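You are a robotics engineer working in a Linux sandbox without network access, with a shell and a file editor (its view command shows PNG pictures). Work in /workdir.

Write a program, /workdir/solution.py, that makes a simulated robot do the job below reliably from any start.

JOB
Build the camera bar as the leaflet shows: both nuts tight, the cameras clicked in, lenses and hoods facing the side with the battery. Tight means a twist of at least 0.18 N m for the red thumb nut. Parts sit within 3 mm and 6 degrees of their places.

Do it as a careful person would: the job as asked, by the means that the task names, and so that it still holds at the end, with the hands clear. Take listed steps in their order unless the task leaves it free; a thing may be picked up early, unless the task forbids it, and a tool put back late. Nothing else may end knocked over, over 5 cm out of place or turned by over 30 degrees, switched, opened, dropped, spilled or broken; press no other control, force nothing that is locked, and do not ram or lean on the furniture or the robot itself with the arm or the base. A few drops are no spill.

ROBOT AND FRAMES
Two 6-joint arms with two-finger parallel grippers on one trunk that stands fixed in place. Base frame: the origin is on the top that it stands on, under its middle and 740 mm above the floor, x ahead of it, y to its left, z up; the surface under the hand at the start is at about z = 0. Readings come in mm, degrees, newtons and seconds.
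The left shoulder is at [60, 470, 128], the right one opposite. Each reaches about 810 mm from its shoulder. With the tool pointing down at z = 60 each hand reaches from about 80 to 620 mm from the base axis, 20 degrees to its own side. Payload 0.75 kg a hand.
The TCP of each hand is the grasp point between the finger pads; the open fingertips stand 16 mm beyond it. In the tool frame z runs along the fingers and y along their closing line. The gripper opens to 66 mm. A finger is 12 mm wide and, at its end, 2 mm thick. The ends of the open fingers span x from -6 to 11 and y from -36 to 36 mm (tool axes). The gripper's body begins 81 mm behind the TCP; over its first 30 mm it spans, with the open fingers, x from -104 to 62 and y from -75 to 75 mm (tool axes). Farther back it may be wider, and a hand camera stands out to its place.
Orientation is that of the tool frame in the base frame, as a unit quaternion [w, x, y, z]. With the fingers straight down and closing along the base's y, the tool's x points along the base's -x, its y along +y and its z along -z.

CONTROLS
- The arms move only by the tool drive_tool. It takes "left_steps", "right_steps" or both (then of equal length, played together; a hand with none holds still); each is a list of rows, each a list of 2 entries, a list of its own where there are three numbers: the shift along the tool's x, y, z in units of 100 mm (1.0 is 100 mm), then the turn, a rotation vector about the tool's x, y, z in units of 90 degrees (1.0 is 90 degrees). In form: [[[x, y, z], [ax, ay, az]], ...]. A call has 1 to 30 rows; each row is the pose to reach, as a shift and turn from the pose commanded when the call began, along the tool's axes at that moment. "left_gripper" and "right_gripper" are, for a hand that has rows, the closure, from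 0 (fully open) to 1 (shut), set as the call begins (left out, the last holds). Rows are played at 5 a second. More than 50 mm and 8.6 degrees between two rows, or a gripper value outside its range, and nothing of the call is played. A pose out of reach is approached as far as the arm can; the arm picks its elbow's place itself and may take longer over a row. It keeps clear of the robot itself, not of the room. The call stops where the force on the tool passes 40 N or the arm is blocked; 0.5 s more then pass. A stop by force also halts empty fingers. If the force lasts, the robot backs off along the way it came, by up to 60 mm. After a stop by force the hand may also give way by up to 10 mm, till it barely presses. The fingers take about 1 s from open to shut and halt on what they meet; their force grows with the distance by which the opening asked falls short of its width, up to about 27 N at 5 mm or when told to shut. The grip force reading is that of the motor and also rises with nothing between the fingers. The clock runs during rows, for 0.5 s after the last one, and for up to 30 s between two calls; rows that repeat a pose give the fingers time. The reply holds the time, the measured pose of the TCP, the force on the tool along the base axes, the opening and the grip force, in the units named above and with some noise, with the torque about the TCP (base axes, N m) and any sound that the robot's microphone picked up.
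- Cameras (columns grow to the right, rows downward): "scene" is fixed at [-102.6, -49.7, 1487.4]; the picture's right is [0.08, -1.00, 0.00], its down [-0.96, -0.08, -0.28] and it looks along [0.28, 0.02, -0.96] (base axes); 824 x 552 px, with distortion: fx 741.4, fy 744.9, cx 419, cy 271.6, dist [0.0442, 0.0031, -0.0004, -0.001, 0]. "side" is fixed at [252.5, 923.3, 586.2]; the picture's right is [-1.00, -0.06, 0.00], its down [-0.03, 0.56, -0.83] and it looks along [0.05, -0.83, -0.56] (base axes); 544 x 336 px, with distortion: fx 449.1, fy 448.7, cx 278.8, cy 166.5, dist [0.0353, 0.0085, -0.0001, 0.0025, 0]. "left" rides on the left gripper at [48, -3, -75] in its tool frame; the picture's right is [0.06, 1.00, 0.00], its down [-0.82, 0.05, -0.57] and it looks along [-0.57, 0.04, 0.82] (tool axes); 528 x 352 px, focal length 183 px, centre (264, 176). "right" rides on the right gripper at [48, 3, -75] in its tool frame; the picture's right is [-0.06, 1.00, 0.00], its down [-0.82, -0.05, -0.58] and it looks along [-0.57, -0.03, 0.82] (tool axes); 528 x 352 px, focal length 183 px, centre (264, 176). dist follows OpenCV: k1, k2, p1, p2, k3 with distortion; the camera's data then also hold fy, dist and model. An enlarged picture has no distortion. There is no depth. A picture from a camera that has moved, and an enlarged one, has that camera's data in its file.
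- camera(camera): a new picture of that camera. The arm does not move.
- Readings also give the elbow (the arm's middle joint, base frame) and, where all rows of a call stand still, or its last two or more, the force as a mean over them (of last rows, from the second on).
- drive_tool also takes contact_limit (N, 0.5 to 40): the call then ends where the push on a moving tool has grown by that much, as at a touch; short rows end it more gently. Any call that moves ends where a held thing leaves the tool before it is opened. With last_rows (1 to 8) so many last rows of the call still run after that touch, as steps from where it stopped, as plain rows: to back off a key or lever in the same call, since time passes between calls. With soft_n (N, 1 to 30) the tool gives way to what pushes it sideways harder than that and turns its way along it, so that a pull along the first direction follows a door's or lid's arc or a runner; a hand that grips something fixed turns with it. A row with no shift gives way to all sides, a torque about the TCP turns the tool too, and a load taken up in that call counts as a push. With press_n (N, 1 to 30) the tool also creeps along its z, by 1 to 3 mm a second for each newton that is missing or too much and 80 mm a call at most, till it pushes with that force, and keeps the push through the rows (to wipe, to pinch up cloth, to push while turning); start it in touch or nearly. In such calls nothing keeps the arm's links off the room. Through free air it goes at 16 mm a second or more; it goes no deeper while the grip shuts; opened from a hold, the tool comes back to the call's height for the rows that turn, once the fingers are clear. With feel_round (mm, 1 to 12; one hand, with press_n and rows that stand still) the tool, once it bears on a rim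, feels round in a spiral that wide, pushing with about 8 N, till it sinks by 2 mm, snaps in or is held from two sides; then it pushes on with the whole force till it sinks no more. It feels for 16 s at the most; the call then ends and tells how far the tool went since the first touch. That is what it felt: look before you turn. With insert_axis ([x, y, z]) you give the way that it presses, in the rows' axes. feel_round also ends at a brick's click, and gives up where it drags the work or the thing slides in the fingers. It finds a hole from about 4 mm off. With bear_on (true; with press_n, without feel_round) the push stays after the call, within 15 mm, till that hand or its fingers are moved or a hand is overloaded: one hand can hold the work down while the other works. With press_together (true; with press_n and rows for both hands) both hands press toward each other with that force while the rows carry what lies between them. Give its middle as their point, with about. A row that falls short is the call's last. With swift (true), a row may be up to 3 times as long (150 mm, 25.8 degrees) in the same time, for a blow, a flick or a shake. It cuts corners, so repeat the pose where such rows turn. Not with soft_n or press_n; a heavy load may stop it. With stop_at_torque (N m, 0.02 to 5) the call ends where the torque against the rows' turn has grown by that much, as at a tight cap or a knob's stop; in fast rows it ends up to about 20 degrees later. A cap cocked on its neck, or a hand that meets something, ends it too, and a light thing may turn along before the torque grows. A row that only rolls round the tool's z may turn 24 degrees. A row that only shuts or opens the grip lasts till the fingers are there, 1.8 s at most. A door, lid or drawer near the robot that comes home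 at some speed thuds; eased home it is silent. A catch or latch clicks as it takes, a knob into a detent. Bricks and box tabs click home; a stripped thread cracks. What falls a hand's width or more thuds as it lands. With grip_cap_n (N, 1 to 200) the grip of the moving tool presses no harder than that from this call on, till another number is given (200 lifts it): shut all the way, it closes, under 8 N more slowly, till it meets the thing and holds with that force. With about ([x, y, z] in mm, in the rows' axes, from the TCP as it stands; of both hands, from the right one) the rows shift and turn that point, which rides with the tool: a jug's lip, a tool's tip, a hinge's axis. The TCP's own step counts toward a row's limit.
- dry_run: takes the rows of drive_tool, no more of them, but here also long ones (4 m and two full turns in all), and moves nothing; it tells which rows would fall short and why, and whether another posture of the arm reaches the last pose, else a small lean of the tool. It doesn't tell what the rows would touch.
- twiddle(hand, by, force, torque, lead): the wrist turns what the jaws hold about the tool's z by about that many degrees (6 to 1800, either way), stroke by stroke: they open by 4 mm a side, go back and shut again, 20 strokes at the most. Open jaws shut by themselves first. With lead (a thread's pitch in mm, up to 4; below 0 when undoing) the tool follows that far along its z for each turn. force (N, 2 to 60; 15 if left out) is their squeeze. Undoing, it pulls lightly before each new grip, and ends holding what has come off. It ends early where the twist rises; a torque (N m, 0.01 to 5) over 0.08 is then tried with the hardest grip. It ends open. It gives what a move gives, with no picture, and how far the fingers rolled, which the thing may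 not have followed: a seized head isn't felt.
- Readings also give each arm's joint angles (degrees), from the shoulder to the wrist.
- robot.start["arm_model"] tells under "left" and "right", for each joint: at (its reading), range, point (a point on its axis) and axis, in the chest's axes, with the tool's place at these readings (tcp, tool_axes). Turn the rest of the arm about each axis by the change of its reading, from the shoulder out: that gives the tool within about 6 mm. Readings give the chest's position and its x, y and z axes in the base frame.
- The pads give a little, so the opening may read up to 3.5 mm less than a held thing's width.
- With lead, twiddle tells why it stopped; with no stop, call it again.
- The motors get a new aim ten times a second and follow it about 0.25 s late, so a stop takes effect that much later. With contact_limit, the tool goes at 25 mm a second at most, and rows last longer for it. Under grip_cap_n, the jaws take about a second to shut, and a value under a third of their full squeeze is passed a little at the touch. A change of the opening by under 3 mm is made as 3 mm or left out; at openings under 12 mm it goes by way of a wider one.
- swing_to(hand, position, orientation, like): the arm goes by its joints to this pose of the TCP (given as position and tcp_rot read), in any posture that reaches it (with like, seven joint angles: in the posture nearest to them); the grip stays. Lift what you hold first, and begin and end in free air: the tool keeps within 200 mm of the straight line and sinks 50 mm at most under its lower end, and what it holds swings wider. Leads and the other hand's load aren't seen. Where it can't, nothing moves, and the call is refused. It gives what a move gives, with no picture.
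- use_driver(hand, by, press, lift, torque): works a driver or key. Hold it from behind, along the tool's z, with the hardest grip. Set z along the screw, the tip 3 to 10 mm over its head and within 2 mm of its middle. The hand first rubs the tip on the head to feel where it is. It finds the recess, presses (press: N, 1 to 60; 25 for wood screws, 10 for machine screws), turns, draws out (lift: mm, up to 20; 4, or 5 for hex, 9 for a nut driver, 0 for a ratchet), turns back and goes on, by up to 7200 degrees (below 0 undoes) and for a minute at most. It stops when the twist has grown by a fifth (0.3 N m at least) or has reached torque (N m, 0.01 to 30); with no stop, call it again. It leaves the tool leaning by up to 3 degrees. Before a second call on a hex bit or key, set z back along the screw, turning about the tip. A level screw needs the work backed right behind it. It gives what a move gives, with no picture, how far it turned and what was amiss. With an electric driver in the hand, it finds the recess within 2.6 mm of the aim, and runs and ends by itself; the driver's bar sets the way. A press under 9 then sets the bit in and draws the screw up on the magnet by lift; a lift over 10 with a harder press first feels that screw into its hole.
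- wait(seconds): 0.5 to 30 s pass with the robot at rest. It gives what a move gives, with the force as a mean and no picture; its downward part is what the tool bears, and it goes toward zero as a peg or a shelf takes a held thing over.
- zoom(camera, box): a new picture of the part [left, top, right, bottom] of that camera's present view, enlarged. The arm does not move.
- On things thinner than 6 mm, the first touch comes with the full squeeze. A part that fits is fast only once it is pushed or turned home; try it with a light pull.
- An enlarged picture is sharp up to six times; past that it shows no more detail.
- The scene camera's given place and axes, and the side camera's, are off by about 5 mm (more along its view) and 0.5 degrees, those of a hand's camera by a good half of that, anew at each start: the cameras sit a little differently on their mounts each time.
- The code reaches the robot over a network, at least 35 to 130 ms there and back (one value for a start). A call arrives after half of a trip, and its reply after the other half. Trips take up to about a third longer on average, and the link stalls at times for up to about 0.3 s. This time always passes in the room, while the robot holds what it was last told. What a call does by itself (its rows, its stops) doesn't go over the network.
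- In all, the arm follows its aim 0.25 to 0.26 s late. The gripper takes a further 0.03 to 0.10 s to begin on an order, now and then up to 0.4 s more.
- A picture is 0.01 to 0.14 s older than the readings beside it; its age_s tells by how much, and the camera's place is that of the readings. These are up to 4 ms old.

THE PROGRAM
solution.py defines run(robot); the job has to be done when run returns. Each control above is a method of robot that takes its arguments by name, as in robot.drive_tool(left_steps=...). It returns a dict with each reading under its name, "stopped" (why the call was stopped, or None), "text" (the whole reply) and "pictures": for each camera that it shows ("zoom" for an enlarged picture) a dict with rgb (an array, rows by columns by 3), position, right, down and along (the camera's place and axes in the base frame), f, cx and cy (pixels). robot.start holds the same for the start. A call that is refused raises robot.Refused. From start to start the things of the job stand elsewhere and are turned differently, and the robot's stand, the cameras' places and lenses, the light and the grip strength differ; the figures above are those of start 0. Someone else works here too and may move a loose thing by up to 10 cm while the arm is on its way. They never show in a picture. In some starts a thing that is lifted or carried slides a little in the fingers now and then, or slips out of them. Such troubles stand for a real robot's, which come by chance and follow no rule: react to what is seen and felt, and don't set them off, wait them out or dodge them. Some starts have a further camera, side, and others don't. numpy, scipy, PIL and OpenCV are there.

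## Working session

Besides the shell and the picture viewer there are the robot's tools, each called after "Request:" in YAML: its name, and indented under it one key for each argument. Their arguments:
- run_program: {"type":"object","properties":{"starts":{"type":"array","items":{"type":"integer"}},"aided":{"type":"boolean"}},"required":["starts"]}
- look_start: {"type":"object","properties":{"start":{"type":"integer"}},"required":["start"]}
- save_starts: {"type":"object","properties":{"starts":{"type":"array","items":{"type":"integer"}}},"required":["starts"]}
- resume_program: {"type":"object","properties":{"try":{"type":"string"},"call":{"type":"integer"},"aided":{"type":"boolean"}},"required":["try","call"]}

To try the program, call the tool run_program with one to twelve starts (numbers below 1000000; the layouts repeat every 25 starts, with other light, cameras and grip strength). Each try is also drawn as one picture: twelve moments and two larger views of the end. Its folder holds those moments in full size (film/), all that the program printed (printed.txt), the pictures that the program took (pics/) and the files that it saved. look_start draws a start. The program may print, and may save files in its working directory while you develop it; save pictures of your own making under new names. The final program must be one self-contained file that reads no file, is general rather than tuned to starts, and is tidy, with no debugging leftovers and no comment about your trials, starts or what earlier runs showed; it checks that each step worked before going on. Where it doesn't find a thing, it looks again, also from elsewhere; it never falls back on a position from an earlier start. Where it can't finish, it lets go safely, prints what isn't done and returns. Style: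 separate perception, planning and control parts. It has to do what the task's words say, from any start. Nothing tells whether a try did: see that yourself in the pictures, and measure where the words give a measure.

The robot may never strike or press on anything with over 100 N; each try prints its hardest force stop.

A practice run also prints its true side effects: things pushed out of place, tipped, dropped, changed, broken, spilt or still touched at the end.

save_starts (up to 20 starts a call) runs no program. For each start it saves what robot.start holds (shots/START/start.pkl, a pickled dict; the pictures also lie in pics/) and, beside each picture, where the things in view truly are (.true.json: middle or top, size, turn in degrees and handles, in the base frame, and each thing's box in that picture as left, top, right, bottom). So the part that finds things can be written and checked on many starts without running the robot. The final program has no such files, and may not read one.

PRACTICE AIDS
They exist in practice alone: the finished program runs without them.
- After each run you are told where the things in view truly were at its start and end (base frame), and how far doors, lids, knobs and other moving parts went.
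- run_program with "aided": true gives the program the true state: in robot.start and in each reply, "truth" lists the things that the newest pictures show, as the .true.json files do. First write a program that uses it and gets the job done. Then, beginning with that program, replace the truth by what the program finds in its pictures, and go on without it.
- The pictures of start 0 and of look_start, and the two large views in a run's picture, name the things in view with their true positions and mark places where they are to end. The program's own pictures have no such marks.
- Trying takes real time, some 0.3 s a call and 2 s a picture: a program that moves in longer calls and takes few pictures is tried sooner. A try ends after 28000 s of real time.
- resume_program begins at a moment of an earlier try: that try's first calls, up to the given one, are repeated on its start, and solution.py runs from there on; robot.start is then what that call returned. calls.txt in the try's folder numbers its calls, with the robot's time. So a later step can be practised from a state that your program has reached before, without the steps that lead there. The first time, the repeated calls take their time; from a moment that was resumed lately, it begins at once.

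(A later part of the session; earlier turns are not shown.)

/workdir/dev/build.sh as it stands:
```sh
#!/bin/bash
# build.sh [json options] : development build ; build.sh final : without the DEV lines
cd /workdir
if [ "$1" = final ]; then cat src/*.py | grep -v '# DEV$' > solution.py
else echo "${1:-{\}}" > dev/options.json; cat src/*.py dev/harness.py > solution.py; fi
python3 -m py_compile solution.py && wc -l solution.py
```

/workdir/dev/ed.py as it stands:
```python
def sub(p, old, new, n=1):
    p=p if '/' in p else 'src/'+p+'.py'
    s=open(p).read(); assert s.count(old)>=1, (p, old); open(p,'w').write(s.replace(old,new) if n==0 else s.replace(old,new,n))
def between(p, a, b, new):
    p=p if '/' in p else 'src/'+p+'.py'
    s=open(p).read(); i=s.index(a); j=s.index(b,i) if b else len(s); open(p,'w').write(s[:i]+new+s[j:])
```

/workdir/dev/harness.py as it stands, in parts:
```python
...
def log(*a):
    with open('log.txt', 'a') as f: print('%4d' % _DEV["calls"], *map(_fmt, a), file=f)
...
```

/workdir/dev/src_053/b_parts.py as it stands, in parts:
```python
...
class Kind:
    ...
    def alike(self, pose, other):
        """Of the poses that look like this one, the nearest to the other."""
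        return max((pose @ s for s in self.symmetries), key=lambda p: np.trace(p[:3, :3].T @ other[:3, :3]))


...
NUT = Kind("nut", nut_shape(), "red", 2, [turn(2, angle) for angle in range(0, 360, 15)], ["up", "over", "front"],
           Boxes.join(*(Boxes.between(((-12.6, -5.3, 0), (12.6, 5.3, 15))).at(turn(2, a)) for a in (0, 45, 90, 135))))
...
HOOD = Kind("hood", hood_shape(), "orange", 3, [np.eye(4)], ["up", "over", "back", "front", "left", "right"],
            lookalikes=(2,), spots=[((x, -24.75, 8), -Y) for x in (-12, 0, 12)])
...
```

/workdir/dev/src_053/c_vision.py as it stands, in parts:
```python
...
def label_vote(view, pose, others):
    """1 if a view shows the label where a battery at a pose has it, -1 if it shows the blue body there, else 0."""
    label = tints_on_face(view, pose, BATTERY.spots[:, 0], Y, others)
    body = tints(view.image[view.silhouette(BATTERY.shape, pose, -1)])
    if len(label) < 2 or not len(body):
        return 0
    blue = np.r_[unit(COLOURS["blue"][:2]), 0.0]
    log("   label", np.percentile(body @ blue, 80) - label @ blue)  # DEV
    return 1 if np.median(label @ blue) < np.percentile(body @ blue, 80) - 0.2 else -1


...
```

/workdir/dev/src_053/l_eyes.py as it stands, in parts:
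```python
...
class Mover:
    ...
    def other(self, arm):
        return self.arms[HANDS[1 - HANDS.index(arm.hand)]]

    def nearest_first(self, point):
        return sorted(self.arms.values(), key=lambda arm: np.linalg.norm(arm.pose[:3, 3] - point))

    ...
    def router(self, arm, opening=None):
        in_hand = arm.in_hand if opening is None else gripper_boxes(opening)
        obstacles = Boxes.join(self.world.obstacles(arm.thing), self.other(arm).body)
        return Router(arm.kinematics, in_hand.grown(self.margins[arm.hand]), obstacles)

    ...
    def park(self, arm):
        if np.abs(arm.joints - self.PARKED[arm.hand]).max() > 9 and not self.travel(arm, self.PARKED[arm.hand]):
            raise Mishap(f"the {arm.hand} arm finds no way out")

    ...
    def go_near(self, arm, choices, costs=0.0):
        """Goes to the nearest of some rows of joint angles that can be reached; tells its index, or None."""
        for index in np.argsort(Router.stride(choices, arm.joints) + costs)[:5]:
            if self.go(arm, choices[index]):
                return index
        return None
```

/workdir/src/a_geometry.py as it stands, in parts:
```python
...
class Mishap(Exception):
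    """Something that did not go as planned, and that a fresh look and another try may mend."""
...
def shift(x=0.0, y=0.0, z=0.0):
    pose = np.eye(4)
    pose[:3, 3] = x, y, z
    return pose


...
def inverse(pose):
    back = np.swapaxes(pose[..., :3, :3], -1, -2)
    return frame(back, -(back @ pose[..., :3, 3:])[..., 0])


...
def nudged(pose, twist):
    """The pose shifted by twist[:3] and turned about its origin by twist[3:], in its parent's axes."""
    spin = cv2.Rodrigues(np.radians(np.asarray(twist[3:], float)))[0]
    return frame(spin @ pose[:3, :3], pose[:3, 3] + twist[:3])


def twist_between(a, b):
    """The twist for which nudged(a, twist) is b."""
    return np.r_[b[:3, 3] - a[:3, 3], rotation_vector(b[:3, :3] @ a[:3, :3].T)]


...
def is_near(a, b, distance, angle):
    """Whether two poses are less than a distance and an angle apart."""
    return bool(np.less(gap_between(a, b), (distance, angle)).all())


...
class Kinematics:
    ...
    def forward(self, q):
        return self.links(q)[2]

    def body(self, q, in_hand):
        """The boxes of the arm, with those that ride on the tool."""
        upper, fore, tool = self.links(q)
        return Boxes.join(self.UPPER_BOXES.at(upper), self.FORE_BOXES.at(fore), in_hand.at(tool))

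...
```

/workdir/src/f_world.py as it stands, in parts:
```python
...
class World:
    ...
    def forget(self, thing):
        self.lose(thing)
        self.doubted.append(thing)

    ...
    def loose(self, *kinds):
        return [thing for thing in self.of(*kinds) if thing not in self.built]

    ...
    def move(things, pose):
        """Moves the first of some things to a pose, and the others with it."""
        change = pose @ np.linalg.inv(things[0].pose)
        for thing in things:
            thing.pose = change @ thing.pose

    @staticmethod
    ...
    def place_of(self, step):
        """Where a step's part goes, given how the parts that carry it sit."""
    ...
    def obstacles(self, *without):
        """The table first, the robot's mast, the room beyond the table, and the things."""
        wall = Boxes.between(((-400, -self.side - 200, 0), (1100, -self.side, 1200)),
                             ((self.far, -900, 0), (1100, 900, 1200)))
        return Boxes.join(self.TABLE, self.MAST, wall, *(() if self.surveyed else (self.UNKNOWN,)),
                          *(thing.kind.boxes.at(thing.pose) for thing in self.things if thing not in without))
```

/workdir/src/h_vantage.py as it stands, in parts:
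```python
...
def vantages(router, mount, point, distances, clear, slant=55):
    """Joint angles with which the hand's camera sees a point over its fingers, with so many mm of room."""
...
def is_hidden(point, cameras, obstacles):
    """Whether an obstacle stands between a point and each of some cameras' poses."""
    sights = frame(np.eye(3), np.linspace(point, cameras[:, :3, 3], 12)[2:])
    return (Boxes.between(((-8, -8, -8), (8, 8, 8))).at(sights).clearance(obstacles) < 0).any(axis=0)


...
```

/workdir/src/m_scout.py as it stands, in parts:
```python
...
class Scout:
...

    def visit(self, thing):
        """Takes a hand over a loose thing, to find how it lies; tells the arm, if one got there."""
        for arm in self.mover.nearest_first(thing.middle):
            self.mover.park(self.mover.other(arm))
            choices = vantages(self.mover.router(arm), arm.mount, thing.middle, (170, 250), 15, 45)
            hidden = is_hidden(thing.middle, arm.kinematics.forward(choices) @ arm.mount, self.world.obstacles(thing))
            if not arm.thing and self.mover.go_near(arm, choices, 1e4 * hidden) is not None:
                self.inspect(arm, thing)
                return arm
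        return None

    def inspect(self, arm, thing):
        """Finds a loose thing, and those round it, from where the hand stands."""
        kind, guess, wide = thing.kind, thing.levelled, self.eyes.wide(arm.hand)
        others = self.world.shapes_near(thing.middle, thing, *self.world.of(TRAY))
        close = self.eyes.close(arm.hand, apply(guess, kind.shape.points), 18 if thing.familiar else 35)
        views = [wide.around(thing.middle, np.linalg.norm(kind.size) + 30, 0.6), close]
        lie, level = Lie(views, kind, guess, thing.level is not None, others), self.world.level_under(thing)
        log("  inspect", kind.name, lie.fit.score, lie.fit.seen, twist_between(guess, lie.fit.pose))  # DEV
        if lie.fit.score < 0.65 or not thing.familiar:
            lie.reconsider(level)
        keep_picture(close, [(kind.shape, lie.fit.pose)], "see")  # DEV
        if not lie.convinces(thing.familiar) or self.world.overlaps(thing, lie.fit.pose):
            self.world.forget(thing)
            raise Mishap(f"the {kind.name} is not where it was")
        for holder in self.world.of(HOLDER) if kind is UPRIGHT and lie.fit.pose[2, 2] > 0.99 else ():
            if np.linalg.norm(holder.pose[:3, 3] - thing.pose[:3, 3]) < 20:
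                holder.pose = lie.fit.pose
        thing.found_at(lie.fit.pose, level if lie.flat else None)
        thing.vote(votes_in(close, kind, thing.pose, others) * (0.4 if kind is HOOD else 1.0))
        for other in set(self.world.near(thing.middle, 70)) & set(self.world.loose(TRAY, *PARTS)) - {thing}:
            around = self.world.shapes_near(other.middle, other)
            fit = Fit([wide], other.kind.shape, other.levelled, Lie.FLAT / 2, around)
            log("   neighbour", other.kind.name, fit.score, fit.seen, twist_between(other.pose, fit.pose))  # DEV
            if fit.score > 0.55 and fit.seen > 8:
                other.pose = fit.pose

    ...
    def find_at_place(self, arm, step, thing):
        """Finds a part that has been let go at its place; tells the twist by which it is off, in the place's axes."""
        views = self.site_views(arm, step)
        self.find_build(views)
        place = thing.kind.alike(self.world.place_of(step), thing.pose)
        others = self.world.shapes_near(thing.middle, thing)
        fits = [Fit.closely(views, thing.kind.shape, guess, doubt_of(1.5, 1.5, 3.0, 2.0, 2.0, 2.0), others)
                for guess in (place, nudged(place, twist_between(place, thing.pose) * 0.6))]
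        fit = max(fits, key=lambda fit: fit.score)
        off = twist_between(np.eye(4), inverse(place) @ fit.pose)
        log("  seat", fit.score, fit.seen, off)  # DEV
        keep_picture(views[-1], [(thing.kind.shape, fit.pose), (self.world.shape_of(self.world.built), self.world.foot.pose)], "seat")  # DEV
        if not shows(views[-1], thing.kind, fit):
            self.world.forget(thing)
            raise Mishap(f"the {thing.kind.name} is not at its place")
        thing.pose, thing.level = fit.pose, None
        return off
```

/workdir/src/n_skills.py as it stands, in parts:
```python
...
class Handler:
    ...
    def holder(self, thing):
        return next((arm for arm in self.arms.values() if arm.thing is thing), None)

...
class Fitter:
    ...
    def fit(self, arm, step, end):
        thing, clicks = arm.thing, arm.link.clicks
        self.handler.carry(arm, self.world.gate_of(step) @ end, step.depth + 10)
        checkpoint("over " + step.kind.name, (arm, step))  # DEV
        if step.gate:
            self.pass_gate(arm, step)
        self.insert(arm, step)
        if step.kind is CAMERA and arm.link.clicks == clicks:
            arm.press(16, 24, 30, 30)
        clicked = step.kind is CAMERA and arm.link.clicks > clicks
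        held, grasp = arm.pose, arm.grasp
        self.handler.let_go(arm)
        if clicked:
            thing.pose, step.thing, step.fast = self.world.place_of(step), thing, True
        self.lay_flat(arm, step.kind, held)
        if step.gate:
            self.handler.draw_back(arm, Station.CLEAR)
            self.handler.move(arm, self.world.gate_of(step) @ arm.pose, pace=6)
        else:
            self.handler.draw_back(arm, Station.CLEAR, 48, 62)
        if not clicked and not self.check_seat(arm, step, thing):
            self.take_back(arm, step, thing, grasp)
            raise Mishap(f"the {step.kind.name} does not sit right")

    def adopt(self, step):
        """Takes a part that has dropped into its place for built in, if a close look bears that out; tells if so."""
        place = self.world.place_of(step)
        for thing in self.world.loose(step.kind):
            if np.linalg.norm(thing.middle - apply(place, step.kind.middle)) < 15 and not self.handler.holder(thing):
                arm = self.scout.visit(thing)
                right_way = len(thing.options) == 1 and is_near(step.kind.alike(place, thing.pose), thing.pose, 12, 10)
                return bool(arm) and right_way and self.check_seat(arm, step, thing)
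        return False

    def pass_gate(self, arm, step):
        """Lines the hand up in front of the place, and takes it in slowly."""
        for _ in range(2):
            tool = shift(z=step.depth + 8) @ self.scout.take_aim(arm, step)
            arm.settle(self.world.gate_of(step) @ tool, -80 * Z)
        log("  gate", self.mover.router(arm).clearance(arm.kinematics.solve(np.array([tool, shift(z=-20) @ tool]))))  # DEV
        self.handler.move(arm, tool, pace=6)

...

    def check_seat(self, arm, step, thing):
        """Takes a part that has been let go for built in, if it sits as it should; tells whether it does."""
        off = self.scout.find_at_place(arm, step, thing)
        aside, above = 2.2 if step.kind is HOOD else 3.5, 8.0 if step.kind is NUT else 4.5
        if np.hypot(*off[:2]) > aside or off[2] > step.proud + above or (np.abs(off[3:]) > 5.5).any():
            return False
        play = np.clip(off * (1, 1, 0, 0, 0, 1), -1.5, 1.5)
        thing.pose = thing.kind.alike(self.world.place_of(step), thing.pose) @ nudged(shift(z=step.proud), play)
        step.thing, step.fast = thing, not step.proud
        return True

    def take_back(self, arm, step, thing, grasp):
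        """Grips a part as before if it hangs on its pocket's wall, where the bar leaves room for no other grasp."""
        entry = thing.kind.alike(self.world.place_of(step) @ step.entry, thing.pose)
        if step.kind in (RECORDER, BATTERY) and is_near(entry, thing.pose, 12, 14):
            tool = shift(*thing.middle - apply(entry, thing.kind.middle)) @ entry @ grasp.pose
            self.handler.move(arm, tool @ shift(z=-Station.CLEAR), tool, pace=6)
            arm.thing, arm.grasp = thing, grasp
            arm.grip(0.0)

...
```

View /workdir/pics/v.png

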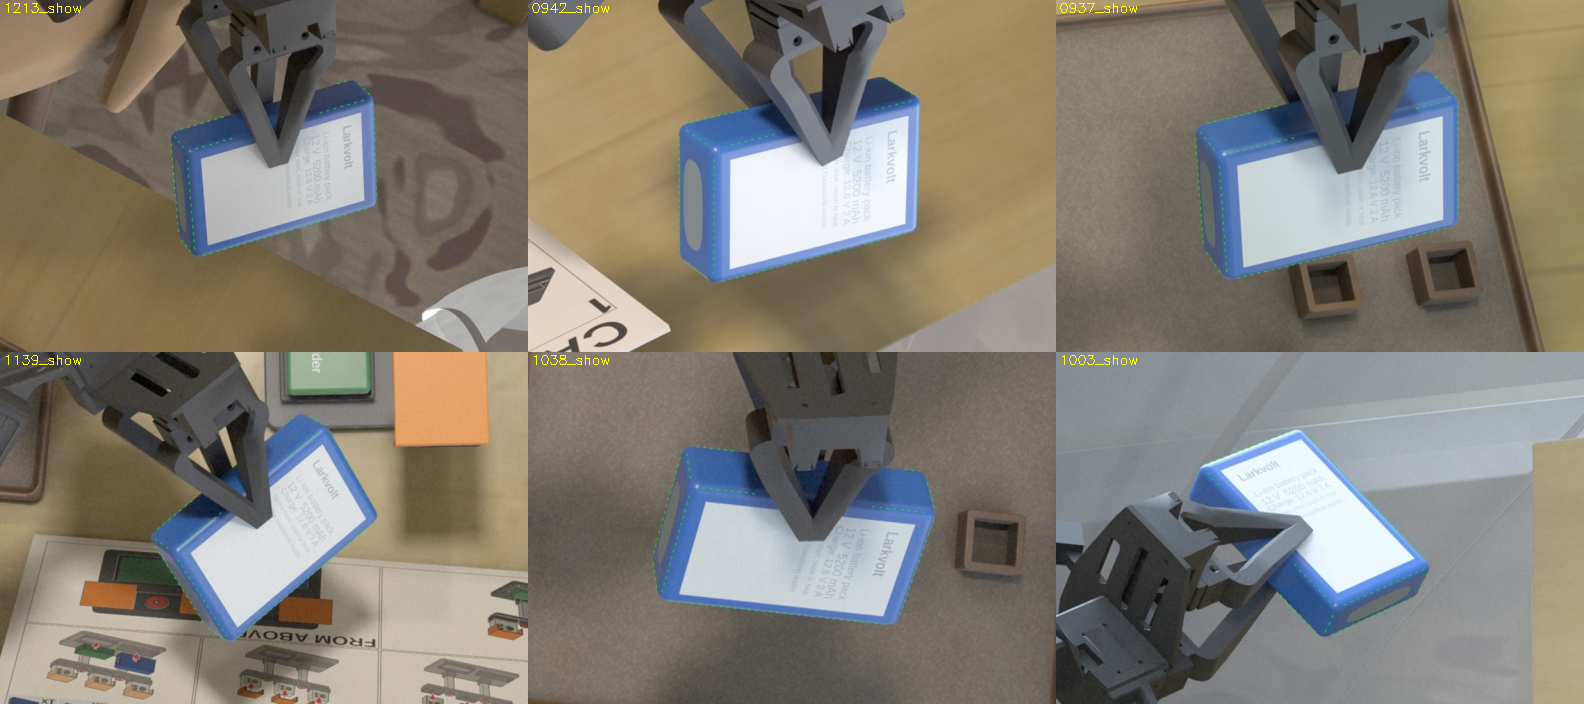

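```bash
cd /workdir && export OMP_NUM_THREADS=1 && python3 - <<'E'
exec(open('dev/ed.py').read())
sub('c_vision', '''    log("   label", np.percentile(body @ blue, 80) - label @ blue)  # DEV
    return 1 if np.median(label @ blue) < np.percentile(body @ blue, 80) - 0.2 else -1
''', '''    log("   label", np.percentile(body @ blue, 80) - label @ blue, label[:, 2] - np.percentile(body[:, 2], 20))  # DEV
    if np.median(label @ blue) > np.percentile(body @ blue, 80) - 0.25:
        return -1
    return int(np.median(label[:, 2]) > np.percentile(body[:, 2], 20) + 0.3)
''')
between('m_scout', '    def visit(self, thing):', '    def inspect(self, arm, thing):', '''    def go_over(self, thing):
        """Takes an empty hand to where it has a close view of a thing; tells the arm, if one got there."""
        for arm in self.mover.nearest_first(thing.middle):
            self.mover.park(self.mover.other(arm))
            choices = vantages(self.mover.router(arm), arm.mount, thing.middle, (170, 250), 15, 45)
            hidden = is_hidden(thing.middle, arm.kinematics.forward(choices) @ arm.mount, self.world.obstacles(thing))
            if not arm.thing and self.mover.go_near(arm, choices, 1e4 * hidden) is not None:
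                return arm
        return None

    def visit(self, thing):
        """Finds afresh how a loose thing lies; tells whether a hand got there."""
        arm, thing.familiar = self.go_over(thing), False
        if arm:
            self.inspect(arm, thing)
        return bool(arm)

''')
sub('n_skills', '''            for thing in things:
                thing.familiar = False
''', '')
between('n_skills', '    def adopt(self, step):', '    def pass_gate(', '''    def adopt(self, step):
        """Takes a part that has dropped into its place for built in, if a close look bears that out; tells if so."""
        for thing in self.world.loose(step.kind):
            place = step.kind.alike(self.world.place_of(step), thing.pose)
            if is_near(place, thing.pose, 20, 25) and len(thing.options) == 1 and not self.handler.holder(thing):
                arm = self.scout.go_over(thing)
                return bool(arm) and self.check_seat(arm, step, thing)
        return False

''')
E
cat src/g_planner.py
```

```text
# ======================================================================================
# PLANNING: ways through the room
# ======================================================================================

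class Router:
    """Plans one arm's ways among fixed boxes, with the boxes that ride on its tool."""

    def __init__(self, kinematics, in_hand, obstacles):
        self.kinematics, self.in_hand = kinematics, in_hand
        self.obstacles, self.base = obstacles, kinematics.base()

    def clearance(self, joints, enough=30.0):
        body = self.kinematics.body(joints, self.in_hand)
        return np.minimum(body.clearance(self.obstacles, enough), self.own_room(joints, enough))

    def own_room(self, joints, enough):
        """How far the hand keeps from the base of its own arm."""
        return self.in_hand.at(self.kinematics.forward(joints)).clearance(self.base, enough)

    @staticmethod
    def stride(a, b):
        """About how far the hand's farthest corner moves between joint angles, in mm."""
        return np.linalg.norm((a - b) * (9, 9, 7, 4, 4, 2), axis=-1)

    def route(self, start, goal, trail=()):
        """Joint angles from the start to the goal, with straight stretches between them, or None.

        trail holds joint angles by which the arm has come, and which may lead it out again.
        """
        for clear in (24.0, 13.0, 6.0):
            way = self._route(start, goal, trail, clear)
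            if way is not None:
                return way
        return None

    def _route(self, start, goal, trail, clear):
        """A way that keeps so many mm clear; near its two ends it may be as tight as they are."""
        ends = np.array([start, goal])
        tools, tight = self.kinematics.forward(ends), self.clearance(ends)

        def free(a, b):
            joints = np.linspace(a, b, int(self.stride(a, b) / 14) + 2)
            away = np.linalg.norm(self.kinematics.forward(joints)[:, None, :3, 3] - tools[:, :3, 3], axis=-1)
            needed = np.minimum((np.minimum(tight, clear) - 1.5 + 0.25 * np.maximum(away - 45, 0)).min(axis=1), clear)
            return (self.clearance(joints) >= needed).all()

        if free(start, goal):
            return ends
        random = np.random.default_rng(0)
        exits = [shift(*far * way) @ tool for tool in tools for far in (45, 85, 145) for way in
                 (Z, -tool[:3, 2], *(turn(2, yaw_of(tool) + angle)[:3, 0] + 0.05 * Z for angle in range(0, 360, 45)))]
        lifted = [end - (0, up, bend, 0, -0.5 * (up + bend), 0)
                  for end in ends for up in (8, 18, 32, 46) for bend in (-15, 0, 20)]
        swung = [end + (waist, 0, 0, 0, 0, 0) for end in ends for waist in (-60, -30, 30, 60)]
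        nodes = np.vstack([self.kinematics.solve(np.array(exits)), lifted, swung, *trail])
        least = min(tight.min() - 1.5, clear)
        for spread in (0, 20) if clear < 10 else (0,):
            stray = nodes[random.integers(len(nodes), size=3 * spread)] + random.normal(0, spread, (3 * spread, 6))
            nodes = np.vstack([nodes, stray])
            nodes = nodes[(self.kinematics.room(nodes) > -2) & (self.clearance(nodes) > least)]
            way = self._search(np.vstack([ends, nodes]), least, free)
            if way is not None:
                return way
        return None

    def _search(self, nodes, least, free):
        """The shortest way from the first node to the second whose stretches prove free.

        While none does, ever more points of all long stretches are tried at once for the least clearance.
        """
        lengths, proven = self.stride(nodes[:, None], nodes) + 60.0, set()
        for attempt in range(200):
            share = {6: 0.5, 12: 0.27, 18: 0.73, 40: 0.13, 50: 0.87}.get(attempt)
            if share:
                a, b = np.nonzero(np.triu(lengths > 250))
                hit = self.clearance(nodes[a] + share * (nodes[b] - nodes[a]), least + 1) < least
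                lengths[a[hit], b[hit]] = lengths[b[hit], a[hit]] = 0.0
            before = dijkstra(lengths, indices=1, return_predecessors=True)[1]
            if before[0] < 0:
                return None
            way = [0]
            while way[-1] != 1:
                way.append(before[way[-1]])
            for a, b in sorted(set(zip(way, way[1:])) - proven, key=lambda pair: lengths[pair]):
                if not free(nodes[a], nodes[b]):
                    lengths[a, b] = lengths[b, a] = 0.0
                    break
                proven.add((a, b))
            else:
                return nodes[way]
        return None


# ======================================================================================
# PLANNING: grasps, and where to set a part down to grasp it anew
# ======================================================================================

PINCH = 9.0 * Z

# For each kind: the axis along which the fingers close, its width there, and the points to pinch, best first.
GRIPS = {
    UPRIGHT: [(1, 20.0, [(0, 0, 78), (0, 0, 58)])],
    RAIL: [(1, 36.0, [(0, 0, 9.5), (0, 0, 11), (0, 0, 12.5), (0, 0, 13.5)])],
    NUT: [(1, 25.5, [(0, 0, 10), (0, 0, 12), (0, 0, 5)])],
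    CRADLE: [(1, 34.8, [(0, 0, 11), (0, 0, 14), (0, 0, 7), (14, 0, 11)]),
             (0, 58.8, [(0, 0, 13), (0, 0, 10), (0, 0, 7)])],
    CAMERA: [(0, 52.0, [(0, 0, 42), (0, 0, 31), (0, 0, 20)]), (1, 28.0, [(0, 0, 44), (0, 0, 31), (0, 0, 18)])],
    HOOD: [(0, 58.8, [(0, 4, 15), (0, 4, 11)])],
    BATTERY: [(1, 28.0, [(x, 0, 50) for x in (5, 0, 10, 15, 20)] + [(0, 0, 32), (0, 0, 14)])],
    RECORDER: [(1, 50.0, [(0, 0, 20)] + [(x, 0, 22.5) for x in (0, 12, 6, 18)] + [(0, 0, 8)])],
}
AWKWARD_GRIPS = {
    RAIL: [(axis, 13.8, [(0, 0, 20.4), (0, 0, 21.5)]) for axis in (0, 1)],
    CAMERA: [(2, 62.0, [(0, 0, 31)])],
    HOOD: [(1, 49.5, [(0, 0, 19)])],
    BATTERY: [(2, 64.0, [(0, 0, 32)])],
}


class Grasp:
    """A pose of the tool in a part's frame, with the part's width between the fingers."""

    def __init__(self, pose, width, cost=0.0):
        self.pose, self.width, self.cost = pose, width, cost
        self.opening = min(width + 9.0, 66.0)


def grasps_of(kind, awkward):
    """The grasps all round a kind; the awkward ones, across it, by a peg or by the fingertips, are for tight spots."""
    angles = [a + b for a in (0, 90, 180, 270) for b in (0, 5, 10, 15, 22, 30, 38, 45, 52, 60, 68, 75, 80, 85)]
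    grasps, body = [], kind.boxes[0]
    for order, (axis, width, points) in enumerate(GRIPS[kind] + awkward * AWKWARD_GRIPS.get(kind, [])):
        across, cost = (turn(2, 90), np.eye(4), turn(0, 90))[axis], 0.4 * order if order < len(GRIPS[kind]) else 3.0
        for (rank, point), angle, flip in itertools.product(enumerate(points), angles, (0, 180)):
            pose = shift(*point) @ across @ turn(1, angle) @ turn(2, flip) @ shift(*-PINCH)
            for back in (0, 5, 10) if awkward else (0,):
                if not back or (np.abs(apply(inverse(body.poses) @ pose, (0, 0, 11 - back))) < body.halves).all():
                    grasps.append(Grasp(pose @ shift(z=-back), width, cost + 0.25 * rank + 0.4 * back))
    return grasps


class Transfer:
    """One carry: the hand takes the part, seen as lying at start, with a grasp and sets it down at end."""

    def __init__(self, hand, grasp, start, end, last, cost):
        self.hand, self.grasp, self.start, self.end, self.last, self.cost = hand, grasp, start, end, last, cost


class Station:
    """A pose at which a part is taken or set down, with the cost of each hand and grasp there.

    rise is how far the part is lifted there, back how far the open hand draws back, tilt how far it may lean,
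    and gate a shift by which the lifted part comes in. With skew, the fingers may come askew by so many degrees,
    and turn the part as they shut.
    """

    RISE, CLEAR = 34.0, 34.0

    def __init__(self, planner, pose, rise=RISE, back=42.0, tilt=62.0, weight=1.0, gate=np.eye(4), skew=0.0):
        self.planner, self.rise, self.back, self.gate, self.checked = planner, rise, back, gate, False
        kind = planner.kind
        skews = [kind.about_middle(turn(axis, side * skew)) for axis in range(3) for side in (-1, 1) if skew]
        self.poses = np.array([pose @ change @ same for change in [np.eye(4), *skews] for same in kind.symmetries])
        self.tools = self.poses[:, None] @ planner.poses
        self.costs = np.full((len(HANDS),) + self.tools.shape[:2], np.inf)
        lean = np.degrees(np.arccos(np.clip(-self.tools[..., 2, 2], -1, 1)))
        askew = np.abs(self.tools[..., :3, 1] @ pose[:3, :3]).max(axis=-1) < 0.999
        usable = (lean <= tilt) & (np.abs(self.tools[..., 2, 1]) < 0.6)
        usable[len(kind.symmetries):] &= askew[len(kind.symmetries):]
        tools = self.tools[usable]
        lever = np.linalg.norm((apply(pose, kind.middle) - tools[:, :3, 3] - tools[:, :3, :3] @ PINCH)[:, :2], axis=1)
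        cost = weight * (lean[usable] / 35) ** 2 + lever / 25 + 4.0 * askew[usable] * bool(skew)
        for index, hand in enumerate(HANDS):
            kinematics = planner.world.kinematics[hand]
            joints = kinematics.solve(self.key_poses(tools))
            room, stretch = kinematics.room(joints), np.maximum(33 - joints[..., 2].min(axis=0), 0)
            strain = np.maximum(1 - room[0] / 22, 0) ** 2 * 1.5 + (stretch / 6) ** 2
            self.costs[index][usable] = np.where(room.min(axis=0) > 1.5, cost + strain, np.inf)
            self.costs[index] += 1.2 * sum(np.maximum(1 - self.distances(tool) / 36, 0)
                                           for used, tool in planner.world.shunned if used == hand) ** 2

    def distances(self, tool):
        """How far each grasp's tool is from a pose, a degree counting for about as much as a mm."""
        return np.linalg.norm((self.tools - tool)[..., :3, :] * (50, 50, 50, 1), axis=(-2, -1))

    def key_poses(self, tools):
        keys = [tools, tools @ shift(z=-self.back), shift(z=self.rise) @ tools]
        return np.array(keys + [self.gate @ key for key in keys[1:] if self.gate[:3, 3].any()])

    def check(self, obstacles, least=1.0):
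        """Rules out the grasps with which the robot's boxes come nearer than least to an obstacle or the parked arm.

        Those that leave the fingers little room get dearer, and so do those near the base, which the robot may refuse.
        """
        self.checked, planner = True, self.planner
        part, play = planner.kind.boxes.at(self.poses[0]), 0.9 if planner.daring else 1.9
        for (index, hand), opening in itertools.product(enumerate(HANDS), set(planner.openings)):
            which = np.isfinite(self.costs[index]) & (planner.openings == opening)
            if not which.any():
                continue
            tools, fingers = self.tools[which], gripper_boxes(opening)
            router = Router(planner.world.kinematics[hand], fingers, Boxes.join(obstacles, planner.parked[hand]))
            keys = self.key_poses(tools)
            between = np.concatenate([keys, [tools @ shift(z=-self.back / 2), shift(z=self.rise / 2) @ tools]])
            joints = router.kinematics.solve(between)
            free = (router.clearance(joints).min(axis=0) > least) & (fingers.at(tools).clearance(part) > play)
            roomy = fingers.grown(np.array([4, 4, -1])).at(tools).clearance(obstacles[1:])
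            cramped = np.clip(-roomy / 4, 0, 1) + (4 - router.own_room(joints[:3], 40.0).min(axis=0) / 10) ** 2
            self.costs[index][which] += np.where(free, cramped, np.inf)

    def favour(self, hand, tool):
        """Makes all grasps dearer but those of this hand with the tool near this pose."""
        self.costs += 1.5
        self.costs[HANDS.index(hand)] -= np.clip(1.5 - self.distances(tool) / 12, 0, 1.5)

    @property
    def best(self):
        """The cost of each hand and grasp with the best of the part's symmetries."""
        return self.costs.min(axis=1).ravel()


class GraspPlanner:
    """Finds the cheapest chain of carries that brings a part to a step's place.

    held is the hand and grasp that have it now. The first carry only sets the part aside if its step is not yet due,
    or if it is held and still not plain which way round it is. daring is 1 to allow awkward grasps and little
    room, and 2 to allow skew fingers too.
    """

    REGRASP = 3.0

    def __init__(self, world, thing, step, parked, held=None, daring=0):
        self.world, self.thing, self.kind, self.step = world, thing, thing.kind, step
        self.parked, self.held, self.daring, self.unsure = parked, held, daring, len(thing.options) > 1
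        self.early = step is not world.next_step or bool(held) and self.unsure
        self.grasps = ([held[1]] if held else []) + grasps_of(thing.kind, daring > 0)
        self.poses = np.array([grasp.pose for grasp in self.grasps])
        self.openings = np.array([grasp.opening for grasp in self.grasps])
        self.own = np.tile([grasp.cost for grasp in self.grasps], len(HANDS))
        self.future = Boxes.join(world.obstacles(thing), *world.boxes_before(step))

    def hemmed_in(self):
        """Whether the room and the grown build will leave hardly any grasp, even with all loose parts gone."""
        start, world = Station(self, self.thing.pose), self.world
        start.check(Boxes.join(world.obstacles(*world.loose(*PARTS)), *world.boxes_before(self.step)))
        return np.isfinite(start.costs).sum() < 6

    def plan(self, near=None):
        """The first carry of the best chain, or None; near is a hand and a pose that it had better keep."""
        if self.held:
            start, first = None, np.full(len(self.own), np.inf)
            first[HANDS.index(self.held[0]) * len(self.grasps)] = 0.0
        else:
            start = Station(self, self.thing.pose, skew=13.0 * (self.daring > 1 and self.kind is not NUT))
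            start.check(self.world.obstacles(self.thing))
            if near:
                start.favour(*near)
            first = start.best
            if self.unsure:
                covers_spots = np.abs(self.poses[:, :3, 1] @ self.kind.spots[0, 1]) > 0.7
                first += 6.0 * np.tile(covers_spots, len(HANDS))
        if not np.isfinite(first).any():
            return None
        step = self.step
        goal = Station(self, self.world.place_of(step) @ step.entry, step.depth + 10, Station.CLEAR, step.lean, 2.0,
                       self.world.gate_of(step))
        goal.check(self.future, -1.0 if self.daring else 1.0)
        direct = None if self.early else self.chain(start, first, goal, [])
        return direct if direct and direct.cost <= 5 else self.chain(start, first, goal, self.free_stations())

    def chain(self, start, first, goal, stations):
        """The first carry of the best chain by way of up to three stations, which are checked only as they are used."""
        fresh = np.tile(np.where((np.arange(len(self.grasps)) == 0) & bool(self.held), np.inf, 0.0), len(HANDS))
        while True:
            values, chain = goal.best + self.own, []
            costs = np.array([station.best for station in stations]).reshape(-1, len(values))
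            for level in range(3 if stations else 0):
                onward = costs + values + fresh
                via = costs + onward.min(axis=1, keepdims=True) + self.REGRASP + self.own
                if self.early and level == 2:
                    values = np.full(len(values), np.inf)
                chain.insert(0, (via.min(axis=0) < values, via.argmin(axis=0), onward.argmin(axis=1)))
                values = np.minimum(values, via.min(axis=0))
            choice = int(np.argmin(first + values))
            if not np.isfinite(first[choice] + values[choice]):
                return None
            used, link = [], choice
            for better, station, onward in chain:
                if better[link]:
                    used.append(stations[station[link]])
                    link = onward[station[link]]
            if all(station.checked for station in used):
                break
            next(station for station in used if not station.checked).check(self.future)
        hand, grasp = divmod(choice, len(self.grasps))
        start, end = (s and s.poses[s.costs[hand, :, grasp].argmin()] for s in (start, (used + [goal])[0]))
        return Transfer(HANDS[hand], self.grasps[grasp], start, end, not used, first[choice] + values[choice])

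    def free_stations(self):
        """Stations at free spots of the table and the trays, for the ways in which the part stands well."""
        kind, world = self.kind, self.world
        fixed = Boxes.join(world.obstacles(self.thing)[1:], *(arm.base() for arm in world.kinematics.values()))
        spots = world.spots(20)
        on_pocket = world.foot.pose @ shift(-25, -30, 28)
        stations = [Station(self, on_pocket)] if kind is RAIL and kind.boxes.at(on_pocket).clearance(fixed) > -1 else []
        overturns = [alike for alike in kind.lookalikes if alike[2, 2] < 0]
        for rest, overturn in itertools.product(kind.rests.values(), [np.eye(4)] + overturns):
            if self.worth_resting(rest @ overturn):
                for yaw in range(0, 360 // len(kind.symmetries), 30):
                    poses = spots @ turn(2, yaw) @ rest @ overturn
                    room = kind.boxes.at(poses).clearance(fixed.above(TRAY_FLOOR + 1), 60.0)
                    stations += [Station(self, poses[k]) for k in self.spread_out(spots, room)]
        return stations

    def worth_resting(self, lying):
        """Whether to set the part down in this way: upright or as it lies, or any way while it is far from upright."""
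        up = self.thing.pose[2, :3]
        return (lying[2, 2] > 0.9 or lying[2, :3] @ up > 0.9 or up[2] < (0.3 if self.daring else -0.3)
                or self.kind is CAMERA and lying[2, 1] > 0.9)

    @staticmethod
    def spread_out(spots, room):
        """The roomiest spots near some points between and before the arms."""
        chosen = set()
        for point in ((200, 0), (170, -130), (170, 130), (330, -200), (330, 200), (380, -370), (380, 370)):
            merit = np.where(room > 14, room - 0.25 * np.linalg.norm(spots[:, :2, 3] - point, axis=1), -np.inf)
            if np.isfinite(merit.max()):
                chosen.add(int(merit.argmax()))
        return chosen
```

```bash
cd /workdir && export OMP_NUM_THREADS=1 && python3 - <<'E'
exec(open('dev/ed.py').read())
sub('n_skills', '''        if not clicked and not self.check_seat(arm, step, thing):
            self.take_back(arm, step, thing, grasp)
            raise Mishap(f"the {step.kind.name} does not sit right")
''', '''        if not clicked and not self.scout.find_at_place(arm, step, thing):
            self.world.forget(thing)
            raise Mishap(f"the {step.kind.name} is not at its place")
        if not clicked and not self.accept(step, thing):
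            self.take_back(arm, step, thing, grasp)
            raise Mishap(f"the {step.kind.name} does not sit right")
''')
sub('n_skills', "return bool(arm) and self.check_seat(arm, step, thing)", "return bool(arm) and self.scout.find_at_place(arm, step, thing) and self.accept(step, thing)")
between('n_skills', '    def check_seat(', '    def take_back(', '''    def accept(self, step, thing):
        """Takes a part that has been found at its place for built in, if it sits as it should; tells if it does."""
        place = thing.kind.alike(self.world.place_of(step), thing.pose)
        off = twist_between(np.eye(4), inverse(place) @ thing.pose)
        aside, above = 2.2 if step.kind is HOOD else 3.5, 8.0 if step.kind is NUT else 4.5
        if np.hypot(*off[:2]) > aside or off[2] > step.proud + above or (np.abs(off[3:]) > 5.5).any():
            return False
        thing.pose = place @ nudged(shift(z=step.proud), np.clip(off * (1, 1, 0, 0, 0, 1), -1.5, 1.5))
        step.thing, step.fast = thing, not step.proud
        return True

''')
sub('m_scout', '''"""Finds a part that has been let go at its place; tells the twist by which it is off, in the place's axes."""''', '''"""Finds how a part sits that has been let go at its place; tells whether it is there."""''')
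sub('m_scout', '''        off = twist_between(np.eye(4), inverse(place) @ fit.pose)
        log("  seat", fit.score, fit.seen, off)  # DEV
''', '''        log("  seat", fit.score, fit.seen, twist_between(np.eye(4), inverse(place) @ fit.pose))  # DEV
''')
sub('m_scout', '''            self.world.forget(thing)
            raise Mishap(f"the {thing.kind.name} is not at its place")
        thing.pose, thing.level = fit.pose, None
        return off
''', '''            return False
        thing.pose, thing.level = fit.pose, None
        return True
''')
E
grep -n "check_seat" src/*.py dev/harness.py; sed -n '/    def fit(self, arm, step, end)/,/def pass_gate/p' src/n_skills.py; cat src/k_arm.py
```

```text
    def fit(self, arm, step, end):
        thing, clicks = arm.thing, arm.link.clicks
        self.handler.carry(arm, self.world.gate_of(step) @ end, step.depth + 10)
        checkpoint("over " + step.kind.name, (arm, step))  # DEV
        if step.gate:
            self.pass_gate(arm, step)
        self.insert(arm, step)
        if step.kind is CAMERA and arm.link.clicks == clicks:
            arm.press(16, 24, 30, 30)
        clicked = step.kind is CAMERA and arm.link.clicks > clicks
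        held, grasp = arm.pose, arm.grasp
        self.handler.let_go(arm)
        if clicked:
            thing.pose, step.thing, step.fast = self.world.place_of(step), thing, True
        self.lay_flat(arm, step.kind, held)
        if step.gate:
            self.handler.draw_back(arm, Station.CLEAR)
            self.handler.move(arm, self.world.gate_of(step) @ arm.pose, pace=6)
        else:
            self.handler.draw_back(arm, Station.CLEAR, 48, 62)
        if not clicked and not self.scout.find_at_place(arm, step, thing):
            self.world.forget(thing)
            raise Mishap(f"the {step.kind.name} is not at its place")
        if not clicked and not self.accept(step, thing):
            self.take_back(arm, step, thing, grasp)
            raise Mishap(f"the {step.kind.name} does not sit right")

    def adopt(self, step):
        """Takes a part that has dropped into its place for built in, if a close look bears that out; tells if so."""
        for thing in self.world.loose(step.kind):
            place = step.kind.alike(self.world.place_of(step), thing.pose)
            if is_near(place, thing.pose, 20, 25) and len(thing.options) == 1 and not self.handler.holder(thing):
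                arm = self.scout.go_over(thing)
                return bool(arm) and self.scout.find_at_place(arm, step, thing) and self.accept(step, thing)
        return False

    def pass_gate(self, arm, step):


# ======================================================================================
# CONTROL: the robot and its arms
# ======================================================================================

class Link:
    """Calls the robot, keeps its latest readings and counts the clicks that it hears."""

    def __init__(self, robot):
        self.robot, self.reading, self.clicks = robot, robot.start, 0

    def call(self, control, **arguments):
        try:
            reply = getattr(self.robot, control)(**arguments)
        except self.robot.Refused as refusal:
            raise Mishap(f"{control} was refused ({refusal})") from refusal
        if "left_position" in reply:
            self.reading = reply
        self.clicks += any(sound in reply["text"].partition("heard:")[2] for sound in ("snap", "click"))
        note_call(control, arguments, reply)  # DEV
        return reply


class Arm:
    """Moves one arm to true poses, allowing for its joints' offsets, their sag and their friction."""

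    OPEN = 66.0
    # By how much each joint's aim leads it while it moves down (first row) and up (second row) its scale.
    LAG = np.array([[-0.16, -2.55, -0.75, -0.12, -0.27, -0.2], [0.12, -0.17, 0.05, 0.15, 0.2, 0.14]])
    STILL = np.array([0.015, 0.05, 0.03, 0.05, 0.05, 0.1])

    def __init__(self, hand, link, calibration):
        self.hand, self.link, self.calibration = hand, link, calibration
        self.nominal, self.kinematics = calibration.nominal[hand], calibration.kinematics[hand]
        self.mount = inverse(self.read_pose) @ View(link.reading["pictures"][hand]).read
        self.aim, self.lag, self.synced = self.read_pose, self.LAG.copy(), False
        self.thing, self.grasp = None, None

    def value(self, name):
        return self.link.reading[f"{self.hand}_{name}"]

    @property
    def read_joints(self):
        return self.nominal.joints(self.link.reading)

    @property
    def read_pose(self):
        return self.nominal.forward(self.read_joints)

    @property
    def joints(self):
        return self.read_joints + self.calibration.offsets(self.hand)

    @property
    def pose(self):
        return self.kinematics.forward(self.joints)

    @property
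    def force(self):
        return np.array(self.value("wrist_force"))

    @property
    def opening(self):
        return self.grasp.width if self.thing else self.value("width")

    @property
    def holds(self):
        return self.value("width") > self.grasp.width - 5

    @property
    def in_hand(self):
        """The boxes that ride on the tool."""
        boxes = gripper_boxes(self.opening)
        return Boxes.join(boxes, self.thing.kind.boxes.at(inverse(self.grasp.pose))) if self.thing else boxes

    @property
    def body(self):
        return Boxes.join(self.kinematics.body(self.joints, self.in_hand), self.kinematics.base())

    def play(self, poses, opening=None, **options):
        """Commands these poses, as they would be read, one to a row; tells why it stopped, if it did."""
        if opening is not None:
            options[self.hand + "_gripper"] = float(np.clip(1 - opening / self.OPEN, 0, 1))
        for first in range(0, len(poses), 30):
            batch = poses[first:first + 30]
            steps = [inverse(self.aim) @ pose for pose in batch]
            rows = [[(step[:3, 3] / 100).tolist(), (rotation_vector(step) / 90).tolist()] for step in steps]
            reply = self.link.call("drive_tool", **{self.hand + "_steps": rows}, **options)
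            self.aim = batch[-1]
            if reply["stopped"] or "out of reach" in reply["text"]:
                self.aim, self.synced = self.read_pose if reply["stopped"] else self.resting_aim, False
                return reply["stopped"] or "a pose is out of reach"
        return None

    def rows(self, aims, pace):
        """Poses through the aims for the joints, at most pace mm apart, with a gentle start and end."""
        fine = np.vstack([np.linspace(a, b, 20, endpoint=False) for a, b in zip(aims, aims[1:])] + [aims[-1]])
        poses = self.nominal.forward(fine)
        shifts = np.linalg.norm(np.diff(poses[:, :3, 3], axis=0), axis=1)
        turns = np.degrees(Rotation.from_matrix(poses[1:, :3, :3] @ poses[:-1, :3, :3].transpose(0, 2, 1)).magnitude())
        swings = np.abs(np.diff(fine, axis=0)).max(axis=1)
        efforts = np.max([shifts / pace, turns / min(7.5, pace / 4), swings / 10.0], axis=0)
        length = np.r_[0, np.cumsum(efforts + 1e-9)]
        count = int(np.ceil(length[-1]))
        strides = np.minimum(1, 0.4 * np.minimum(np.arange(count + 2) + 1, np.arange(count + 2)[::-1] + 1))
        marks = np.cumsum(strides) / strides.sum() * length[-1] if count > 1 else length[-1:]
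        return list(self.nominal.forward(np.column_stack([np.interp(marks, length, column) for column in fine.T])))

    def follow(self, stretches, pace=40.0, opening=None, free=True, **options):
        """Goes through runs of true joint angles, slowing between the runs; each joint's aim leads by its lag."""
        offsets, rows = self.calibration.offsets(self.hand), []
        here, aim = self.read_joints, self.nominal.solve(self.aim)
        for stretch in stretches:
            aims, before = [aim], here
            for there in np.atleast_2d(stretch) - offsets:
                lag, moving = np.where(there > here, self.lag[1], self.lag[0]), np.abs(there - here) > self.STILL
                aims += [np.where(moving, here + lag, aim), np.where(moving, there + lag, aim)]
                before, here, aim = here, np.where(moving, there, here), aims[-1]
            rows += self.rows(aims, pace)
        stopped = self.play(rows + rows[-1:] * 2, opening, **options)
        if free and not stopped and self.synced:
            self.learn_lag(here - before)
        return stopped

    def learn_lag(self, move):
        """Notes how far behind its aim each joint has come to rest after its last move."""
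        lag = self.nominal.solve(self.aim) - self.read_joints
        note_lag(self.read_joints, move, lag)  # DEV
        for k in np.flatnonzero(np.abs(move) > self.STILL):
            way = int(move[k] > 0)
            learnt = self.lag[way, k] + 0.25 * (lag[k] - self.lag[way, k])
            self.lag[way, k] = np.clip(learnt, self.LAG[way, k] - 0.6, self.LAG[way, k] + 0.6)

    def line(self, *targets, pace=14.0, **options):
        """Goes straight from one true pose to the next."""
        stretches = []
        for start, target in zip((self.pose,) + targets, targets):
            twist = twist_between(start, target)
            count = int(max(np.linalg.norm(twist[:3]) / 15, np.linalg.norm(twist[3:]) / 5)) + 1
            poses = [nudged(start, twist * (k + 1) / count) for k in range(count)]
            stretches.append(self.kinematics.solve(np.array(poses)))
        return self.follow(stretches, pace, **options)

    def settle(self, target, point, within=0.6, slack=2.5, tries=6):
        """Corrects the hand till a point of it is right over where the target has it, up to slack mm off in height.

        Small misses are left to the waist and the wrist, which have far less friction than shoulder and elbow.
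        """
        light, weights = [0, 3, 4, 5], np.array([1.0, 1.0, 0.1, 0.3, 0.3, 1.5])
        for _ in range(tries):
            here, goal = self.pose @ shift(*point), self.joints
            miss = twist_between(here, target @ shift(*point))
            log("   settle", miss)  # DEV
            if abs(miss[2]) > slack or np.hypot(*miss[3:5]) > 1.3:
                goal = self.kinematics.solve(target)
            elif np.hypot(*miss[:2]) > within or abs(miss[5]) > within:
                jacobian = self.kinematics.jacobian(goal, point)[:, light] * weights[:, None]
                goal[light] += np.linalg.solve(jacobian.T @ jacobian + 0.02 * np.eye(4), jacobian.T @ (miss * weights))
            else:
                return
            if self.follow([goal], 14.0):
                raise Mishap("the hand met something")

    def grip(self, opening, force=200.0):
        """Opens or shuts the fingers where they are, with no more than that force, and tells their opening."""
        self.play([self.aim] * 4, opening, grip_cap_n=force)
        return self.value("width")

    @property
    def resting_aim(self):
        """The aim that just bears the arm's weight where it is, so that its joints do not creep."""
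        return self.nominal.forward(self.read_joints + self.lag.mean(axis=0))

    def rest(self):
        self.play([self.resting_aim])

    def swing(self, aim):
        """Goes by the joints to an aim, which is exactly known from then on, if the robot will."""
        quaternion = np.roll(Rotation.from_matrix(aim[:3, :3]).as_quat(), 1)
        posture = np.insert(self.nominal.solve(aim) * self.nominal.senses, 2, 0.0)
        with contextlib.suppress(Mishap):
            reply = self.link.call("swing_to", hand=self.hand, position=aim[:3, 3].tolist(),
                                   orientation=quaternion.tolist(), like=posture.tolist())
            self.aim, self.synced = self.read_pose if reply["stopped"] else aim, not reply["stopped"]

    def sync(self):
        """Gives the arm an aim that is exactly known, at which it rests where it is."""
        if not self.synced:
            self.aim = self.resting_aim
            self.swing(self.aim)

    def unstretch(self):
        """Bends and lifts an arm that is all but straight; rows could fold its elbow the wrong way."""
        bend = 32 - self.read_joints[2]
        if bend > 13:
            self.swing(self.nominal.forward(self.read_joints + (0, -bend / 2 - 5, bend, 0, 3.5 - bend / 2, 0)))

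    def press(self, *forces):
        """Pushes straight down with one force after the other, till something clicks, and eases off again.

        The joints give way aside under a push; each next one makes up for that.
        """
        clicks, start, aim = self.link.clicks, self.pose, self.aim
        down = (start[:3, :3].T @ -Z).tolist()
        for force in forces:
            drift = np.clip(twist_between(start, self.pose) * (1, 1, 0, 1, 1, 1), -4, 4)
            if self.play([nudged(self.aim, -drift)] * 8, press_n=force, insert_axis=down):
                return
            log("  pressed", force, twist_between(start, self.pose), self.force)  # DEV
            if self.link.clicks > clicks:
                break
        self.play([aim] * 8, press_n=1, insert_axis=down)
        log("  eased", twist_between(start, self.pose), self.force)  # DEV
        self.synced = False
        self.sync()
        log("  synced", self.synced, self.pose[:3, 3], self.force)  # DEV
```

```bash
cd /workdir && dev/build.sh '{"drop_at_place": 1, "pictures": true}' && awk 'length>120 && !/# DEV$/ {print FILENAME": "FNR}' src/*.py; python3 -m pyflakes solution.py 2>/dev/null | head
```

```text
3290 solution.py
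```

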